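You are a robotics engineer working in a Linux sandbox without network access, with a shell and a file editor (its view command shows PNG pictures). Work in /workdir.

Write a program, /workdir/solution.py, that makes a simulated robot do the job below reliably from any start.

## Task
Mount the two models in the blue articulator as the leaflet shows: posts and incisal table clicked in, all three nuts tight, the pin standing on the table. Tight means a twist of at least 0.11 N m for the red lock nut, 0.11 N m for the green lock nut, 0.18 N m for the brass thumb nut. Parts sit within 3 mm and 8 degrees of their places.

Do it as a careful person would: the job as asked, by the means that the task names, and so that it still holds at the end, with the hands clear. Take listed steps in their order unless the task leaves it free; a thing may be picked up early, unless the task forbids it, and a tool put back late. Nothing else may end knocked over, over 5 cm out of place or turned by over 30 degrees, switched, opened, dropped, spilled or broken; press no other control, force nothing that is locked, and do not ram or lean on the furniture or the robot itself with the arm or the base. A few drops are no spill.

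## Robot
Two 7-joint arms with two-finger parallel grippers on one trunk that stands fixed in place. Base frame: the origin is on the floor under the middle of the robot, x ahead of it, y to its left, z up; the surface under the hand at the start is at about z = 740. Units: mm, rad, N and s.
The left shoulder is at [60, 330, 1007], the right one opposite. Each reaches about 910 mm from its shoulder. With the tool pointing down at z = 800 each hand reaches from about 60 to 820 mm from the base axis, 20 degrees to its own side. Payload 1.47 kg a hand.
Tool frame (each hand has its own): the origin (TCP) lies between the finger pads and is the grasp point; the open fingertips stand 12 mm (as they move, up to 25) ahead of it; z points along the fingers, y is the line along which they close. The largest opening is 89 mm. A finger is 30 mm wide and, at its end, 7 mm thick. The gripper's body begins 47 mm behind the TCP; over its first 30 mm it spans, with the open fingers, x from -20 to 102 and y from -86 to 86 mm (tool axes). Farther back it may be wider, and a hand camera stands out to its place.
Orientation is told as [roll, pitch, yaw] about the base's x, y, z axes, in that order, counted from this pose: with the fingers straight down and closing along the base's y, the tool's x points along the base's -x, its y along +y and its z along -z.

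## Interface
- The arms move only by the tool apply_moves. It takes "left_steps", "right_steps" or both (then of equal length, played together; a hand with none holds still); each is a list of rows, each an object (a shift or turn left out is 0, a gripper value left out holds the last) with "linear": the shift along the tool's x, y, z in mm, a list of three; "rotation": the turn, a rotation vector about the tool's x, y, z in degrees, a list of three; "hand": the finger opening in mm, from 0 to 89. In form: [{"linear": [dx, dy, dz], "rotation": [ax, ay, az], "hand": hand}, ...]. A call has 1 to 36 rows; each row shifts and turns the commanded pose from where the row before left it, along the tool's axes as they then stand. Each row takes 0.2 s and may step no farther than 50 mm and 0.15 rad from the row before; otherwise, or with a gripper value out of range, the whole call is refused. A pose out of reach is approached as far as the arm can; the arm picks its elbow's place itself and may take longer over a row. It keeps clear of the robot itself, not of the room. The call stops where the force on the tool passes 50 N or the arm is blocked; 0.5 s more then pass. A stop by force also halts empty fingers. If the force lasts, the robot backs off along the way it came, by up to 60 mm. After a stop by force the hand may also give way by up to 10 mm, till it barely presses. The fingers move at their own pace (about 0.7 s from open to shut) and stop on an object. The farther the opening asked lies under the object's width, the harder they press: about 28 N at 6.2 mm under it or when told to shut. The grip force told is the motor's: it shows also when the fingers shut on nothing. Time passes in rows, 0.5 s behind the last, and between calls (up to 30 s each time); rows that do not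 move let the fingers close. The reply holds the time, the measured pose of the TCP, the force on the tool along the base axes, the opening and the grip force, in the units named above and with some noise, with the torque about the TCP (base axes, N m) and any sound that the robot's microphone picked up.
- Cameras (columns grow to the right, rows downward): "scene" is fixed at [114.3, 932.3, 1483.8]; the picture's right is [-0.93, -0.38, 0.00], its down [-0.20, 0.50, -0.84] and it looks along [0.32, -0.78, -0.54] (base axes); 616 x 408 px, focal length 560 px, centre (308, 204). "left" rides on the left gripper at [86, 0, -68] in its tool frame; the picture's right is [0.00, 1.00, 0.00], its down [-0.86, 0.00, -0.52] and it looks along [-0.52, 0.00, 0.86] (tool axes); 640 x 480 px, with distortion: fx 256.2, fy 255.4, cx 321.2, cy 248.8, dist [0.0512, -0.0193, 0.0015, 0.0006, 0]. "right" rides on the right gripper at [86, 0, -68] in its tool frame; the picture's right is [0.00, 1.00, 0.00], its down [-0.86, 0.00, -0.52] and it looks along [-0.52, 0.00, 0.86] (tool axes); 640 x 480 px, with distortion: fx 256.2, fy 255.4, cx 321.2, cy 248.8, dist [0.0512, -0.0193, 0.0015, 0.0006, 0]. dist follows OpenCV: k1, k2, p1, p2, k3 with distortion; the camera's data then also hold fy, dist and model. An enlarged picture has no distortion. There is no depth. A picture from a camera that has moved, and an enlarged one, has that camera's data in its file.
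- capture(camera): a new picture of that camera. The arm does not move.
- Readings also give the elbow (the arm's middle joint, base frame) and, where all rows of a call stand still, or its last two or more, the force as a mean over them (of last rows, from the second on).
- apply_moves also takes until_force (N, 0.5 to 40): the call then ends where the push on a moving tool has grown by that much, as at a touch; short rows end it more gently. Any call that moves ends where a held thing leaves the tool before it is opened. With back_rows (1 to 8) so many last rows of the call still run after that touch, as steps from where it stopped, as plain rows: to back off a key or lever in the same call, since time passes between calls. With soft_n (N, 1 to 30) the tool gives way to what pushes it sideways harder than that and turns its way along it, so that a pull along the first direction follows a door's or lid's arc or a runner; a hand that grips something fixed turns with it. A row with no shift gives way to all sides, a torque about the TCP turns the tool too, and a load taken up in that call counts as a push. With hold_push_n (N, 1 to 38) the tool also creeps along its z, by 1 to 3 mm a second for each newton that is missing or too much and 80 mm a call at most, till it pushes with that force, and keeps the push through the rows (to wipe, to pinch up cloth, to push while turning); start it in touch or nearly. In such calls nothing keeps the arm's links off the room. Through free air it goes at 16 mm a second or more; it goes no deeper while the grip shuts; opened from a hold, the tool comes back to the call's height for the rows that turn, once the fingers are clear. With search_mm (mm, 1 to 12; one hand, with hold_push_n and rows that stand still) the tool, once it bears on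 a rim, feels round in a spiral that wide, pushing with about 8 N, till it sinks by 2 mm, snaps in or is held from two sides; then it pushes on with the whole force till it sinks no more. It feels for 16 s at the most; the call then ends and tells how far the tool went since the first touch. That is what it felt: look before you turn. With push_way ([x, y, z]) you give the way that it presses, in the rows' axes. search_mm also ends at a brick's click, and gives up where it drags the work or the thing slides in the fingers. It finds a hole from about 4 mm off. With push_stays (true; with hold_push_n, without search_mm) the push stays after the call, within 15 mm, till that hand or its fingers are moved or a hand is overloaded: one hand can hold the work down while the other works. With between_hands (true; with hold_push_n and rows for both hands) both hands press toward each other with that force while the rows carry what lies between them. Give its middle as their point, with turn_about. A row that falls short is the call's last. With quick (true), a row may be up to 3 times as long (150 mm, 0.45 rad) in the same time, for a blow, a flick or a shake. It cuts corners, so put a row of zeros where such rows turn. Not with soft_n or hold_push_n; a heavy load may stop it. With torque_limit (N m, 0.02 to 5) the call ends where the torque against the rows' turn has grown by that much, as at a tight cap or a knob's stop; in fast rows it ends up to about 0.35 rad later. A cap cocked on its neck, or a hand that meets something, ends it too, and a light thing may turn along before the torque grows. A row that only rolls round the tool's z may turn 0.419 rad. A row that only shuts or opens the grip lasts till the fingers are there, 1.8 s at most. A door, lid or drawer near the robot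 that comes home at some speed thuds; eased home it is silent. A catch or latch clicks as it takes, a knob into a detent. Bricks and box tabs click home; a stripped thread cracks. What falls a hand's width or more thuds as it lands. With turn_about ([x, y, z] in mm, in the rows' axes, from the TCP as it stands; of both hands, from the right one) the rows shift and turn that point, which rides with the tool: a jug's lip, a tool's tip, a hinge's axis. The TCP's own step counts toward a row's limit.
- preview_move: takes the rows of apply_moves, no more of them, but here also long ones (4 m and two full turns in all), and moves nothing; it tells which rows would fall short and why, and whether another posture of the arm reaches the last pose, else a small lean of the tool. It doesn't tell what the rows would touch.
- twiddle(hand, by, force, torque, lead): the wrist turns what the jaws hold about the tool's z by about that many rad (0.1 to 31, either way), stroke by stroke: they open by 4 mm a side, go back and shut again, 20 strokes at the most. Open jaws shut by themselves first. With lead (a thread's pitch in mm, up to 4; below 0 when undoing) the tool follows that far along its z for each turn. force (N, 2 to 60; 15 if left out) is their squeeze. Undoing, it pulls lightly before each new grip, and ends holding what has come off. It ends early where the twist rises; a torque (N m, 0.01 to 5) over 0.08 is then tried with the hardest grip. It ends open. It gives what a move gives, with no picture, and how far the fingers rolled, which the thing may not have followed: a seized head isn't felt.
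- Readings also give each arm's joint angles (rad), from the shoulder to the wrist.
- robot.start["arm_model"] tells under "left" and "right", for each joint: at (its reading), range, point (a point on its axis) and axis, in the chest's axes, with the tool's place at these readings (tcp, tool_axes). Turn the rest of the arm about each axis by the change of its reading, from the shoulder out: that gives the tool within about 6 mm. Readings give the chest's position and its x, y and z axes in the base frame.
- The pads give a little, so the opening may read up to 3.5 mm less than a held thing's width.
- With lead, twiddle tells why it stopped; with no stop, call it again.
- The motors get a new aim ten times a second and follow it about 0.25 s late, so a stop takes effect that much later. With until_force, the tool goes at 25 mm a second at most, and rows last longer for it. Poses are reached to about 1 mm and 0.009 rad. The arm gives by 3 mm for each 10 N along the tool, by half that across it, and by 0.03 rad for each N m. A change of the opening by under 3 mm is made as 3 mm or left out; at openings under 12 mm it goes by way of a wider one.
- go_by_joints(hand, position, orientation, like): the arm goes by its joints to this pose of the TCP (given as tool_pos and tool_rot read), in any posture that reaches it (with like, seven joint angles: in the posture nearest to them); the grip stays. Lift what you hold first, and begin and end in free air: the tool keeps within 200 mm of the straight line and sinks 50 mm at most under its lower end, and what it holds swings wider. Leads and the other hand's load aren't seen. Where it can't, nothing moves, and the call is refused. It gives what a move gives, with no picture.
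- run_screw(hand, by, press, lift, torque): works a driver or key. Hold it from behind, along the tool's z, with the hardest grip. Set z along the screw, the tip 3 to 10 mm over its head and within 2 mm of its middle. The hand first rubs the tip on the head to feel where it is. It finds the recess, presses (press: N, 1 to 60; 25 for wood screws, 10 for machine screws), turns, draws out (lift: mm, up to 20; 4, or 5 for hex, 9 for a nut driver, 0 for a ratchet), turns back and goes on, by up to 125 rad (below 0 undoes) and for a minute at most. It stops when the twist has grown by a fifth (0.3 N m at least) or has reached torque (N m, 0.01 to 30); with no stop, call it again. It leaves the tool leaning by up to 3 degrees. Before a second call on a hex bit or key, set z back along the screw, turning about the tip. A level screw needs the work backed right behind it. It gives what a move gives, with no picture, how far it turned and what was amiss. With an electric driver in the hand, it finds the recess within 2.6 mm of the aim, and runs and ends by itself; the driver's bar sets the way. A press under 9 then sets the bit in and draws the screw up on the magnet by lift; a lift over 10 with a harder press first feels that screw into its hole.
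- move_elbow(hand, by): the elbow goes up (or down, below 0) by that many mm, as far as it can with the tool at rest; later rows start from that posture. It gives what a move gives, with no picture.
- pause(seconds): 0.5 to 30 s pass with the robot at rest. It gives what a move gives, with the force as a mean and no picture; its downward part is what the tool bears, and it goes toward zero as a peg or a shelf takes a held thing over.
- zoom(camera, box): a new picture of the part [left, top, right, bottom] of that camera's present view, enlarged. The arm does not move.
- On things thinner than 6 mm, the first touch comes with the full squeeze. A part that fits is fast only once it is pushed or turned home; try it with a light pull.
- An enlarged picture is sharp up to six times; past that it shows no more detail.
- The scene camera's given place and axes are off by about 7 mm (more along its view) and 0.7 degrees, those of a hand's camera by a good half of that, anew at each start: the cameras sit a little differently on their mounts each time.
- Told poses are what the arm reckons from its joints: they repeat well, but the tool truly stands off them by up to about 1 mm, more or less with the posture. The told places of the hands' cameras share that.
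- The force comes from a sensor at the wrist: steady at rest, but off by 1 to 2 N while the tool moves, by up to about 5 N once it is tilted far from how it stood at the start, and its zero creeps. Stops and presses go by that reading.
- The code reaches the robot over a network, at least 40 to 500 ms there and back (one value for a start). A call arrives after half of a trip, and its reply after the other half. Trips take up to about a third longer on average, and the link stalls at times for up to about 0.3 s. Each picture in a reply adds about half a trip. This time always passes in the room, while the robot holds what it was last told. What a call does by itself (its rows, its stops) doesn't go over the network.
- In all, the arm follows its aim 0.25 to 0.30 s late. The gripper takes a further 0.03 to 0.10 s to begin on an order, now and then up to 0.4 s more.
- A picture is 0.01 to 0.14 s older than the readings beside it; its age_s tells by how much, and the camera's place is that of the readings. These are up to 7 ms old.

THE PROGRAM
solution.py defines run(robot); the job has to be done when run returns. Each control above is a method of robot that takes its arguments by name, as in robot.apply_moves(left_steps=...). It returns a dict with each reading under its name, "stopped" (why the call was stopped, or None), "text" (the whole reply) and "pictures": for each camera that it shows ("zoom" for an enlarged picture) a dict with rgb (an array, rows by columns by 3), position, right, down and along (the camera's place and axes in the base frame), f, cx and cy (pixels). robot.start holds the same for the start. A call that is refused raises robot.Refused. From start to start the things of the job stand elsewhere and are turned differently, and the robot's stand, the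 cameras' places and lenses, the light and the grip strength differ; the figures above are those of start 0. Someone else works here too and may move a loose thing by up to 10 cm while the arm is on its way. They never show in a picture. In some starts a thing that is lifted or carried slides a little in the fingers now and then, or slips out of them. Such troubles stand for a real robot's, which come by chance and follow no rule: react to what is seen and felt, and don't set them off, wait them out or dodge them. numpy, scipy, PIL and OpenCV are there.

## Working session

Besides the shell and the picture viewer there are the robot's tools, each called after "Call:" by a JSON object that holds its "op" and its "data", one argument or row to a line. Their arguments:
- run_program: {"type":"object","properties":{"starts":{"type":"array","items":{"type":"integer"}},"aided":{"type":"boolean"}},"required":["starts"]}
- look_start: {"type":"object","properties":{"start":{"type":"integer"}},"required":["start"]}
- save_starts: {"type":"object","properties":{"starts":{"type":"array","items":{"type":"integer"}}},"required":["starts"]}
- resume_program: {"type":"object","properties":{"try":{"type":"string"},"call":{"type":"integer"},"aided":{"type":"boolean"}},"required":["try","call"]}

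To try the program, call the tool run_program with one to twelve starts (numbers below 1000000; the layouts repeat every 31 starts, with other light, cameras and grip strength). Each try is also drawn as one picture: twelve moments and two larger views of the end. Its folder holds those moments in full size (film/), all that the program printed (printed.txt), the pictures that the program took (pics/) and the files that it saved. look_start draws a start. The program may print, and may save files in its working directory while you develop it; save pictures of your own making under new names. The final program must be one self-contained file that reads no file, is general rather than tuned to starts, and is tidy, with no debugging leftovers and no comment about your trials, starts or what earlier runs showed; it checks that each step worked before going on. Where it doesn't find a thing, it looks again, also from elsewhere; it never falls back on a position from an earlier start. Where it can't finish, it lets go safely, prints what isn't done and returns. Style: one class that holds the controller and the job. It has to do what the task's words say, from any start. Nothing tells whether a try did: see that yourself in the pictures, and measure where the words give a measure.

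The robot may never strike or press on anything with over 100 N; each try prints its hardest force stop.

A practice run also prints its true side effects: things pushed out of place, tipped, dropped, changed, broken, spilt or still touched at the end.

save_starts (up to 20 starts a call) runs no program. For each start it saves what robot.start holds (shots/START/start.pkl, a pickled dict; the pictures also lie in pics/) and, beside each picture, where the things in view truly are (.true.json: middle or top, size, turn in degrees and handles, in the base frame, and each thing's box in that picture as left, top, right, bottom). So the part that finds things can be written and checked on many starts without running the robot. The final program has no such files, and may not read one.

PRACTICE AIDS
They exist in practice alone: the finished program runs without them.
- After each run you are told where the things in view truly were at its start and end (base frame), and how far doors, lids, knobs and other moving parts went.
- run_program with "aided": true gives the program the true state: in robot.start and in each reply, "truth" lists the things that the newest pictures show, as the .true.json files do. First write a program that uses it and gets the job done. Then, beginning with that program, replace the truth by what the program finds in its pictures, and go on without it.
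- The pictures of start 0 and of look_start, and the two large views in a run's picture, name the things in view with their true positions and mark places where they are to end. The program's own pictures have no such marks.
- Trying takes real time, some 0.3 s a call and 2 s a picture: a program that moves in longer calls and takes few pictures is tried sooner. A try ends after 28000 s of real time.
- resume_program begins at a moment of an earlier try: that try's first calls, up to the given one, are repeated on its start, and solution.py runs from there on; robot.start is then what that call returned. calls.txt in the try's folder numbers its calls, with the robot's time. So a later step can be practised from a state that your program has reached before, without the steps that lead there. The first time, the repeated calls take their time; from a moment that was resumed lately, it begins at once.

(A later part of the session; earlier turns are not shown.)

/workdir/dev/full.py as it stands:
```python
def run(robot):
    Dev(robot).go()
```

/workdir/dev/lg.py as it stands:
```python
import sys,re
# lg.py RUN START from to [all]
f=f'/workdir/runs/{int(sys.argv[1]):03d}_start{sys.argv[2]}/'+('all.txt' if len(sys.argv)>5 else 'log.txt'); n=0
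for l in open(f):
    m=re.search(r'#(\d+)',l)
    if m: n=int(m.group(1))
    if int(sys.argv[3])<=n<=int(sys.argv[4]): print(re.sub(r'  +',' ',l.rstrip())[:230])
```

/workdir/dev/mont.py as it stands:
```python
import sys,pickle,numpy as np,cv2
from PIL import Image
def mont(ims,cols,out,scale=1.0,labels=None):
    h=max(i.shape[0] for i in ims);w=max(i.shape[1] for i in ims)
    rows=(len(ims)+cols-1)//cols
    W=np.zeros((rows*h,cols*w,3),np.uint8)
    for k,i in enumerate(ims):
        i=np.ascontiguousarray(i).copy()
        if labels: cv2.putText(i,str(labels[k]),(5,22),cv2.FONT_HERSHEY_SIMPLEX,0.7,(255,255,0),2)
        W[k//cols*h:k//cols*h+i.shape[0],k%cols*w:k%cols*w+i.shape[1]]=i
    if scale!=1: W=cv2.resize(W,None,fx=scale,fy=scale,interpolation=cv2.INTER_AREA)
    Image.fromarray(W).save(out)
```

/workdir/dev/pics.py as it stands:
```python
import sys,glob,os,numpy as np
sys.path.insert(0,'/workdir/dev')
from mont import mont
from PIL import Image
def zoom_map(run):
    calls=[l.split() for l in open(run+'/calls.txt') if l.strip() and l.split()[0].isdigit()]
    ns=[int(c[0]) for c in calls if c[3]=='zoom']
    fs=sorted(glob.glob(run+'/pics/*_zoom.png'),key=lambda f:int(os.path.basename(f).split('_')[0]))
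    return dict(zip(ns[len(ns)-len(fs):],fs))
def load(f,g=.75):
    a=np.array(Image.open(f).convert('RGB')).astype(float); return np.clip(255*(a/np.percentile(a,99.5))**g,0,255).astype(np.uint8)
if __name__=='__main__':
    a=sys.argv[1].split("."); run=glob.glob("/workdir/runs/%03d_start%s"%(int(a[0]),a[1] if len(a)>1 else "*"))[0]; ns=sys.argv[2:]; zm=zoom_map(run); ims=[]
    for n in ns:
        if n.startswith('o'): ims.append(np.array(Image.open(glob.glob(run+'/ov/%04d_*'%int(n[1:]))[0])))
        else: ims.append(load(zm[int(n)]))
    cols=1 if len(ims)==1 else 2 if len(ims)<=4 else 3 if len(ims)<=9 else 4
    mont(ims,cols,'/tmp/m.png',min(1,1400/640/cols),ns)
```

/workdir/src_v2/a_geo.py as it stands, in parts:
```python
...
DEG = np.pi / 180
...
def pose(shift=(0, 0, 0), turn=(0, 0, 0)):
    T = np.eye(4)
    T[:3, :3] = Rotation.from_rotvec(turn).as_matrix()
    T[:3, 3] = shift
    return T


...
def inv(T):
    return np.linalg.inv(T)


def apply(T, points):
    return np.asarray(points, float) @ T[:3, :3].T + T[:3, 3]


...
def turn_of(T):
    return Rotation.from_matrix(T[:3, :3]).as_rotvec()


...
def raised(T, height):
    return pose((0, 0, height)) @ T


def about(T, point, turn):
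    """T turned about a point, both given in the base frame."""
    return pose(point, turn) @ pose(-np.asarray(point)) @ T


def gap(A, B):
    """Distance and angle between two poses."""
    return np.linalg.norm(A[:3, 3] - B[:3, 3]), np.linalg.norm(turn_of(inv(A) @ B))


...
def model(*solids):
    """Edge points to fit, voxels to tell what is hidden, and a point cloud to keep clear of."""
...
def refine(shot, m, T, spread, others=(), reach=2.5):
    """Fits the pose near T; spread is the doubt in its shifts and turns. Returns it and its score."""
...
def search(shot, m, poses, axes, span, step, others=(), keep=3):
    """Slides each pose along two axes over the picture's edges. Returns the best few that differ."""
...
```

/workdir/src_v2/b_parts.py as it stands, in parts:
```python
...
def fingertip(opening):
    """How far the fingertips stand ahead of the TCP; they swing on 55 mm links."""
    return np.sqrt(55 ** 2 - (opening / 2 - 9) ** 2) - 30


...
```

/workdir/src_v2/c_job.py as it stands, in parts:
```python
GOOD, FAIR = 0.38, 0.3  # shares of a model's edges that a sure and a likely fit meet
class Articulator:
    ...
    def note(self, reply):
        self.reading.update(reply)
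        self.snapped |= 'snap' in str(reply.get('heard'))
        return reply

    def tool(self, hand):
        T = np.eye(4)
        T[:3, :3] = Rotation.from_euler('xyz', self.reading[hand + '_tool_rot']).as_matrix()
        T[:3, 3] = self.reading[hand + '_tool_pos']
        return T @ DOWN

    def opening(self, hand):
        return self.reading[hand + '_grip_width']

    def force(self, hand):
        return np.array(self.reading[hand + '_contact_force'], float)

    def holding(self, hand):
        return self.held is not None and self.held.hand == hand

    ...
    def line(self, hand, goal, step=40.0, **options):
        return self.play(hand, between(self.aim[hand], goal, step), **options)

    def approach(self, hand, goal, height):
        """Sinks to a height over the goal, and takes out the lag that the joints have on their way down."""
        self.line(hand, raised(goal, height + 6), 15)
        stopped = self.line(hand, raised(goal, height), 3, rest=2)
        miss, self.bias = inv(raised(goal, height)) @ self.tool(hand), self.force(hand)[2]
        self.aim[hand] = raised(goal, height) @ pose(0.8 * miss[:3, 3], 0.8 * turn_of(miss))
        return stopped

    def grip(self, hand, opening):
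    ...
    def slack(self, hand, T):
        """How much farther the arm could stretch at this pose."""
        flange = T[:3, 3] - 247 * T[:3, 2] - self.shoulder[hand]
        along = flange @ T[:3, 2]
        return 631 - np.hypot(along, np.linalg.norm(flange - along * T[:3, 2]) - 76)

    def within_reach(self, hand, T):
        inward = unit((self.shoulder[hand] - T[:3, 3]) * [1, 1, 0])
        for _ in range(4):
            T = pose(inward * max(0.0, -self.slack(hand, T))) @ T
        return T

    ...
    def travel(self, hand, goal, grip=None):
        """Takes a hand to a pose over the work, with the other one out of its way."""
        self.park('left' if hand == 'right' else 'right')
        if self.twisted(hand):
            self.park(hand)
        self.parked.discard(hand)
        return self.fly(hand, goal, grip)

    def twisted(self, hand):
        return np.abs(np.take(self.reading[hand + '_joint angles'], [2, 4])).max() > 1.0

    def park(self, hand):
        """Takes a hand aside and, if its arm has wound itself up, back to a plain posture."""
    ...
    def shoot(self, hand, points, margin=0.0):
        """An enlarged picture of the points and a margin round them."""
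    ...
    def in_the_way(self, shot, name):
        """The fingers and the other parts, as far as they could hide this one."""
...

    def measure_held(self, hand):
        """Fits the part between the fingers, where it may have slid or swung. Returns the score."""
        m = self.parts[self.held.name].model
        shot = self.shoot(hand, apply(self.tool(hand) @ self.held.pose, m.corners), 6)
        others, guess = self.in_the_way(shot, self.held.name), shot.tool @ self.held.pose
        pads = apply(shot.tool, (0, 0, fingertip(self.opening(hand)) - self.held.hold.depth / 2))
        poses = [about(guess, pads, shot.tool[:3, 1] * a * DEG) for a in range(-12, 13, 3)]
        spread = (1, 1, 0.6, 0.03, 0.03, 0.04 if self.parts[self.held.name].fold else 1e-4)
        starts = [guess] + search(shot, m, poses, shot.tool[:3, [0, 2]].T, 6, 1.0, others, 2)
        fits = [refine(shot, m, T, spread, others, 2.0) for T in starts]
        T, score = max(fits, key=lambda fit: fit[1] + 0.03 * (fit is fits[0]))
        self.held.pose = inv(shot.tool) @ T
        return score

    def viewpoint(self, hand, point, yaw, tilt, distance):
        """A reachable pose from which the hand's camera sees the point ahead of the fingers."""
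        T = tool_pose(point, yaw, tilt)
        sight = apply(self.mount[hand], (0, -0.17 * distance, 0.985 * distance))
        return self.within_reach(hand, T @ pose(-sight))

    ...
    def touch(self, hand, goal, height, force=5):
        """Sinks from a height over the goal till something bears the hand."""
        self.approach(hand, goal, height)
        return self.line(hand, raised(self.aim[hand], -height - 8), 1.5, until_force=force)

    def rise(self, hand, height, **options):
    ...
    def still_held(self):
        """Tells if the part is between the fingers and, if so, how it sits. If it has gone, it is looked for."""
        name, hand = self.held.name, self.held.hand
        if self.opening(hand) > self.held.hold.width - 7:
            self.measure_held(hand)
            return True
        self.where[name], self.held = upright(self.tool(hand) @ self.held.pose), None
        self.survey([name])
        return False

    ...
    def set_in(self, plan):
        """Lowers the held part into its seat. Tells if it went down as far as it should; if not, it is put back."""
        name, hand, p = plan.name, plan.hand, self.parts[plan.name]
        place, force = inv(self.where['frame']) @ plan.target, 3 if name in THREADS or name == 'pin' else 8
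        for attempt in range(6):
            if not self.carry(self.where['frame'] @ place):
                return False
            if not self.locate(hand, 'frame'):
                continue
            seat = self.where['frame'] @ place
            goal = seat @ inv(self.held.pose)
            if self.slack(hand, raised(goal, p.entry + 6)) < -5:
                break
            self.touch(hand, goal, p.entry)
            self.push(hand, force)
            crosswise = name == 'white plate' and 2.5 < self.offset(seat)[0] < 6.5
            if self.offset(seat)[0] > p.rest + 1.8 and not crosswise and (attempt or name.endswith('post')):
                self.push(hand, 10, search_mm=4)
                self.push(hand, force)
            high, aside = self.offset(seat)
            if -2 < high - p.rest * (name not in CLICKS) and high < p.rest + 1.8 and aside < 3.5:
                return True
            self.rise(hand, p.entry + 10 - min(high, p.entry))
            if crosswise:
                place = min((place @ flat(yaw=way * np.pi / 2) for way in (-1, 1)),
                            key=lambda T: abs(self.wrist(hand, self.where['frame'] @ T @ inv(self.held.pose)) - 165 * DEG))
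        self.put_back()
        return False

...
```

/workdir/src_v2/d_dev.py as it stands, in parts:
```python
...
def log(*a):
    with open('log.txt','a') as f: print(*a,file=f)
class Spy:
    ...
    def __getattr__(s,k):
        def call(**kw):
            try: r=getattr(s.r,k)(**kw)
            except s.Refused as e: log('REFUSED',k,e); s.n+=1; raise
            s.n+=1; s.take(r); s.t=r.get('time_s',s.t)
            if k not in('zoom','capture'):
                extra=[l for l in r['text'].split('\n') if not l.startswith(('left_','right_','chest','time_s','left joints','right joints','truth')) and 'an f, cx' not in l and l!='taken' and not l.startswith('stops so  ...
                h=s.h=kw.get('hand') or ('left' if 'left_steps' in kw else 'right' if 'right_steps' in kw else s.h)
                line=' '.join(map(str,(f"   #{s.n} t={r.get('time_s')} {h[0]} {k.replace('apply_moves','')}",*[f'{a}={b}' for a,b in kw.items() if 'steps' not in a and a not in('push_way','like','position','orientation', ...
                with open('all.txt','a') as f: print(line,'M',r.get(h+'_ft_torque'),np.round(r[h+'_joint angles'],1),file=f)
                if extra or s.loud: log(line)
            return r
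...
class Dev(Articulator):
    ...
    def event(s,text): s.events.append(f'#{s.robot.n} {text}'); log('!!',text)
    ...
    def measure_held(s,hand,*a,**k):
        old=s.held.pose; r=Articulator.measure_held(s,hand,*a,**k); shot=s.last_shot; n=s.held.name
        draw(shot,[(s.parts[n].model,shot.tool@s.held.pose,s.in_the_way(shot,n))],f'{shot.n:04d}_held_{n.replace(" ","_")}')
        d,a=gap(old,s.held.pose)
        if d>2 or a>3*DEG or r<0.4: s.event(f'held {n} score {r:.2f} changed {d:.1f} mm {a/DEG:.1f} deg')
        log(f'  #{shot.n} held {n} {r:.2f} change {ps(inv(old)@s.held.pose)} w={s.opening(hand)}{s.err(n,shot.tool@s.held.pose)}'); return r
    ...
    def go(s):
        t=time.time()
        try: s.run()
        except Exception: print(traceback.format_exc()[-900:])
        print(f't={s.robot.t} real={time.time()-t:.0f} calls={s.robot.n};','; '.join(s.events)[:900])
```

```bash
cd /workdir; export OMP_NUM_THREADS=1; grep -n REFUSED -A1 runs/021_*/log.txt | cut -c1-230; grep -n -i "go_by" runs/021_start14/calls.txt | cut -c1-100; python3 - <<'E'
import re
s=open('/workdir/dev/pics.py').read()
s=s.replace("    fs=sorted(","    if os.path.isdir(run+'/shots'): ns=sorted(int(f[:-4]) for f in os.listdir(run+'/shots'))\n    fs=sorted(",1)
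open('/workdir/dev/pics.py','w').write(s)
E
python3 /tmp/th.py | tail -n +8
```

```text
runs/021_start1/log.txt:42:REFUSED go_by_joints it found no way there; nothing moved
runs/021_start1/log.txt-43-  #98 held black plate 0.61 change [-0.2 -1.  -0.3] rpy[-0.  -0.2 -0.1] w=52.1 err[-0.2 -0.1 -2.1] -0
--
runs/021_start14/log.txt:118:REFUSED go_by_joints it found no way there; nothing moved
runs/021_start14/log.txt-119-!! held white plate score 0.70 changed 1.6 mm 3.7 deg
--
runs/021_start2/log.txt:170:REFUSED go_by_joints it found no way there; nothing moved
runs/021_start2/log.txt-171-  #373 held green nut 0.88 change [-0.8 -0.2  0.1] rpy[0.2 0.2 0. ] w=24.5 err[ 0.5 -0.4 -0.5]
2:2 8.8 s go_by_joints
3:3 11.8 s go_by_joints
11:11 27.6 s go_by_joints
273:273 480.9 s go_by_joints
261 white plate 0.70 0.4s [1.56 0.06] | n0.70/0 w0.68/1/0 n0.69/0 w0.70/0/0 n0.67/1 w0.70/0/0
284 green post 0.58 0.3s [0.67 0.02] | n0.59/3 w0.59/3/0 n0.61/3 w0.61/3/2 n0.44/8 w0.61/3/2
319 red post 0.60 0.1s [17.8   0.26] | n0.73/2 w0.70/1/0 n0.72/2 w0.71/1/0 n0.44/9 w0.68/3/1
330 red post 0.71 0.2s [8.83 0.18] | n0.40/9 w0.71/1/0 n0.48/6 w0.65/2/0 n0.52/4 w0.72/0/0
340 red post 0.67 0.2s [7.62 0.2 ] | n0.61/1 w0.60/3/1 n0.55/1 w0.54/4/0 n0.64/3 w0.75/2/0
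350 red post 0.69 0.2s [11.64  0.18] | n0.42/10 w0.51/2/0 n0.45/20 w0.77/1/0 n0.59/6 w0.54/6/4
385 upper arm 0.78 0.3s [0.65 0.  ] | n0.40/10 w0.78/0/0 n0.77/0 w0.78/0/0 n0.76/0 w0.78/0/0
401 upper arm 0.75 0.2s [0.18 0.  ] | n0.34/7 w0.75/0/0 n0.75/0 w0.75/0/0 n0.75/0 w0.75/0/0
409 upper arm 0.76 0.2s [0.04 0.  ] | n0.76/0 w0.76/0/0 n0.40/7 w0.76/0/0 n0.76/0 w0.76/0/0
431 green nut 0.82 0.3s [0.16 0.  ] | n0.57/4 w0.73/1/1 n0.55/3 w0.77/1/0 n0.21/9 w0.82/0/0
448 green nut 0.92 0.1s [0.41 0.  ] | n0.86/0 w0.75/1/0 n0.53/8 w0.44/4/7 n0.42/4 w0.55/7/3
491 red nut 0.95 0.3s [0.08 0.  ] | n0.80/1 w0.79/0/1 n0.66/4 w0.59/5/3 n0.66/4 w0.63/5/2
534 brass nut 0.89 0.1s [0.47 0.  ] | n0.50/6 w0.79/1/0 n0.59/3 w0.77/1/1 n0.38/6 w0.82/0/1
542 brass nut 0.89 0.1s [0.07 0.  ] | n0.53/5 w0.68/1/1 n0.72/1 w0.86/0/1 n0.64/2 w0.64/2/1
587 pin 0.81 0.1s [1.37 0.02] | n0.72/4 w0.71/3/2 n0.41/11 w0.65/3/1 n0.69/5 w0.74/2/1
```

```bash
cd /workdir; export OMP_NUM_THREADS=1; python3 - <<'E'
f='/workdir/src/c_job.py'; s=open(f).read()
a=s.index('    def measure_held(self, hand):'); b=s.index('    def viewpoint(')
s=s[:a]+'''    def fit_held(self, shot, guess, span, swing, keep):
        """The best fit of the held part, slid by span and swung by swing degrees at most between the pads."""
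        p, others = self.parts[self.held.name], self.in_the_way(shot, self.held.name)
        pads = apply(shot.tool, (0, 0, fingertip(self.opening(shot.hand)) - self.held.hold.depth / 2))
        poses = [about(guess, pads, shot.tool[:3, 1] * a * DEG) for a in range(-swing, swing + 1, 3)]
        spread = (1, 1, 0.6, 0.03, 0.03, 0.04 if p.fold else 1e-4)
        starts = [guess] + search(shot, p.model, poses, shot.tool[:3, [0, 2]].T, span, max(1.0, span / 14), others, keep)
        fits = [refine(shot, p.model, T, spread, others, 2.0) for T in starts]
        return max(fits, key=lambda fit: fit[1] + 0.03 * (fit is fits[0]))

    def measure_held(self, hand):
        """Finds how the part sits between the fingers, looking again if it has moved far. Returns the score."""
        for _ in range(3):
            shot = self.shoot(hand, apply(self.tool(hand) @ self.held.pose, self.parts[self.held.name].model.corners), 7)
            guess = shot.tool @ self.held.pose
            near = self.fit_held(shot, guess, 6, 12, 2)
            far = self.fit_held(shot, self.fit_held(shot, guess, 21, 27, 6)[0], 5, 12, 3)
            T, score = far if far[1] > near[1] + 0.05 else near
            self.held.pose = inv(shot.tool) @ T
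            if np.dot(gap(guess, T), [1, 30]) < 4:
                break
        return score

'''+s[b:]
s=s.replace('''        self.line(hand, raised(goal, height + 6), 15)
        stopped = self.line(hand, raised(goal, height), 3, rest=2)
        miss, self.bias = inv(raised(goal, height)) @ self.tool(hand), self.force(hand)[2]
        self.aim[hand] = raised(goal, height) @ pose(0.8 * miss[:3, 3], 0.8 * turn_of(miss))
        return stopped
''','''        above = raised(goal, max(height + 6, self.aim[hand][2, 3] - goal[2, 3]))
        self.line(hand, self.within_reach(hand, above), 15)
        stopped = self.line(hand, raised(goal, height), 4, rest=2, until_force=7)
        if not stopped:
            miss, self.bias = inv(raised(goal, height)) @ self.tool(hand), self.force(hand)[2]
            self.aim[hand] = raised(goal, height) @ pose(0.8 * miss[:3, 3], 0.8 * turn_of(miss))
        return stopped
''')
s=s.replace('''        self.approach(hand, goal, height)
        return self.line(hand, raised(self.aim[hand], -height - 8), 1.5, until_force=force)
''','''        return (self.approach(hand, goal, height)
                or self.line(hand, raised(self.aim[hand], -height - 8), 1.5, until_force=force))
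''')
s=s.replace('''        if self.twisted(hand):
            self.park(hand)
''','''        if self.twisted(hand) and not self.holding(hand):
            self.park(hand)
''')
s=s.replace('''        if self.opening(hand) > self.held.hold.width - 7:
            self.measure_held(hand)
            return True
''','''        if self.opening(hand) > 3:
            self.held.sure = self.measure_held(hand) > GOOD
            return True
''')
s=s.replace('''            if self.slack(hand, raised(goal, p.entry + 6)) < -5:
                break
''','''            if not self.held.sure or self.slack(hand, raised(goal, p.entry + 6)) < -5:
                break
''')
open(f,'w').write(s)
E
grep -n "until_force" runs/021_start1/all.txt | head -8 | cut -c1-250; python3 dev/lg.py 21 1 84 106 all | cut -c1-220
```

```text
37:   #78 t=148.4 r  until_force=6 [751.1, -234.2, 778.5] F [-0.4, 0.2, -0.5] w 34.7 |  M [-0.05, -0.06, -0.01] [-0.2  1.2  0.7  0.9 -0.7  1.2 -1.1]
46:   #89 t=168.7 r  until_force=6 [510.9, -201.8, 764.7] F [-0.7, 0.3, -0.2] w 63.6 |  M [-0.06, -0.12, 0.0] [-0.7  0.6  1.   2.2 -0.8  0.7 -1.1]
56:   #102 t=191.0 r  until_force=5 [658.7, -192.1, 775.6] F [-0.6, 1.2, 0.6] w 52.1 | stopped in row 11 (right hand): TOUCH;  M [0.01, -0.08, 0.01] [-2.2 -1.1  2.1  1.5  1.   1.1  1.3]
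69:   #118 t=220.8 r  until_force=6 [520.1, -479.5, 766.4] F [-0.4, 0.2, -0.1] w 40.0 |  M [-0.03, -0.07, 0.0] [-0.4  0.4  0.1  2.2 -0.1  0.6 -2.5]
76:   #127 t=236.4 r  until_force=5 [599.0, -187.9, 784.9] F [-0.6, 0.3, 0.2] w 28.0 | stopped in row 7 (right hand): TOUCH;  M [-0.05, -0.1, 0.0] [ 0.3  0.5 -0.1  1.9  0.1  0.8  0.3]
86:   #137 t=255.2 r  until_force=5 [597.5, -188.0, 793.5] F [-0.7, 0.0, 0.7] w 7.6 | stopped in row 13 (right hand): TOUCH;  M [-0.03, -0.09, 0.0] [ 0.3  0.5 -0.1  1.9  0.1  0.8  0.3]
98:   #153 t=281.3 r  until_force=6 [481.5, 40.0, 760.4] F [-0.8, 0.6, 0.1] w 73.9 |  M [-0.1, -0.13, 0.0] [ 0.8  0.6 -0.1  1.9  0.   0.7  1.4]
105:   #162 t=294.8 r  until_force=5 [672.0, -192.4, 782.2] F [-0.7, -0.1, 0.7] w 61.9 | stopped in row 9 (right hand): TOUCH;  M [-0.05, -0.13, -0.01] [ 0.2  0.8 -0.   1.4  0.   1.   0.3]
 #85 t=162.9 r [509.4, -202.3, 840.0] F [-0.2, 0.0, 0.2] w 88.5 | M [-0.01, -0.03, -0.01] [-0.9 0.5 1.2 2.2 -0.6 0.9 -1.2]
 #87 t=164.9 r [509.6, -202.3, 840.0] F [-0.1, 0.1, 0.0] w 63.6 | M [-0.02, -0.02, -0.01] [-0.9 0.5 1.2 2.2 -0.6 0.9 -1.2]
 #88 t=166.2 r [510.2, -201.3, 804.7] F [-0.3, 0.0, 0.2] w 63.6 | M [0.0, -0.06, 0.0] [-0.8 0.5 1.1 2.2 -0.7 0.8 -1.2]
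 #89 t=168.7 r until_force=6 [510.9, -201.8, 764.7] F [-0.7, 0.3, -0.2] w 63.6 | M [-0.06, -0.12, 0.0] [-0.7 0.6 1. 2.2 -0.8 0.7 -1.1]
 #90 t=170.2 r [511.0, -201.9, 764.9] F [-0.8, 0.3, 0.0] w 52.1 | M [-0.05, -0.14, 0.0] [-0.7 0.6 1. 2.2 -0.8 0.7 -1.1]
 #91 t=171.9 r [510.4, -201.9, 804.4] F [-0.9, 0.2, -0.8] w 52.1 | M [-0.04, -0.13, -0.01] [-0.8 0.5 1.1 2.2 -0.7 0.8 -1.2]
 #92 t=175.0 r [462.3, -530.7, 988.4] F [-0.4, 0.3, -0.4] w 52.1 | M [-0.04, -0.06, 0.0] [-2.1 0.4 1.8 2.1 -0.4 1.2 -1.2]
 #93 t=176.3 r [460.5, -529.7, 986.7] F [-0.2, 0.2, -0.3] w 52.1 | M [-0.03, -0.04, -0.01] [-2.2 0.4 1.8 2.1 -0.4 1.2 -1.2]
 #95 t=177.6 r [460.5, -529.7, 986.8] F [-0.3, 0.1, -0.3] w 52.1 | M [-0.01, -0.05, 0.0] [-2.2 0.4 1.8 2.1 -0.4 1.2 -1.2]
 #96 t=183.1 r [657.1, -190.7, 830.2] F [-0.4, 0.6, -0.4] w 52.1 | M [-0.09, -0.08, -0.01] [-2.2 -1. 2. 1.5 0.9 1.2 1.4]
 #97 t=184.4 r [659.0, -192.5, 832.1] F [-0.5, 0.3, -0.4] w 52.1 | M [-0.06, -0.07, 0.0] [-2.2 -1. 2. 1.5 0.9 1.2 1.4]
 #100 t=186.6 r [658.6, -193.4, 792.5] F [-0.3, 0.2, -0.1] w 52.1 | M [-0.05, -0.06, 0.0] [-2.2 -1. 2.1 1.5 1. 1.2 1.4]
 #101 t=188.1 r [658.3, -193.4, 786.5] F [-0.7, -0.1, -0.2] w 52.1 | M [0.01, -0.11, -0.01] [-2.2 -1. 2.1 1.5 1. 1.1 1.4]
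 #102 t=191.0 r until_force=5 [658.7, -192.1, 775.6] F [-0.6, 1.2, 0.6] w 52.1 | stopped in row 11 (right hand): TOUCH; M [0.01, -0.08, 0.01] [-2.2 -1.1 2.1 1.5 1. 1.1 1.3]
 #103 t=193.7 r hold_push_n=7.8 soft_n=1 [658.4, -192.0, 775.5] F [-2.5, 1.8, 8.0] w 52.1 | M [-0.03, -0.2, -0.04] [-2.2 -1.1 2.1 1.5 1. 1.1 1.3]
 #104 t=195.6 r [658.4, -192.0, 775.5] F [-0.5, 0.2, -0.1] w 60.5 | M [-0.04, -0.09, 0.0] [-2.2 -1.1 2.1 1.5 1. 1.1 1.3]
 #105 t=197.3 r [656.7, -192.3, 805.7] F [-0.5, 0.0, -0.2] w 60.5 | M [-0.01, -0.08, -0.01] [-2.2 -1. 2.1 1.5 1. 1.2 1.4]
 #106 t=199.0 r [657.1, -191.9, 840.1] F [-0.3, 0.5, -0.1] w 60.5 | M [-0.08, -0.04, -0.01] [-2.2 -1. 2. 1.5 0.9 1.2 1.4]
```

```bash
cd /workdir; export OMP_NUM_THREADS=1; python3 - <<'E'
f='/workdir/src/c_job.py'; s=open(f).read()
s=s.replace('''        if self.twisted(hand) and not self.holding(hand):
            self.park(hand)
''','''        if self.twisted(hand):
            self.note(self.robot.move_elbow(hand=hand, by=150))
            self.aim[hand] = self.tool(hand)
        if self.twisted(hand) and not self.holding(hand):
            self.park(hand)
''')
open(f,'w').write(s)
f='/workdir/src/d_dev.py'; s=open(f).read()
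s=s.replace("'; '.join(s.events)[:900])","'; '.join(s.events)[:600])")
s=s.replace("if extra or s.loud: log(line)","if extra or s.loud or k=='move_elbow': log(line,*([np.round(r[h+'_joint angles'],1)] if k=='move_elbow' else []))")
s=s.replace("d>2 or a>3*DEG or r<0.4: s.event(f'held {n} score {r:.2f} changed {d:.1f} mm {a/DEG:.1f} deg')","d>4 or a>5*DEG or r<0.4: s.event(f'held {n} {r:.2f} {d:.0f}mm {a/DEG:.0f}deg')")
open(f,'w').write(s)
E
./build.sh dev/full.py
```

```text
(no output)
```

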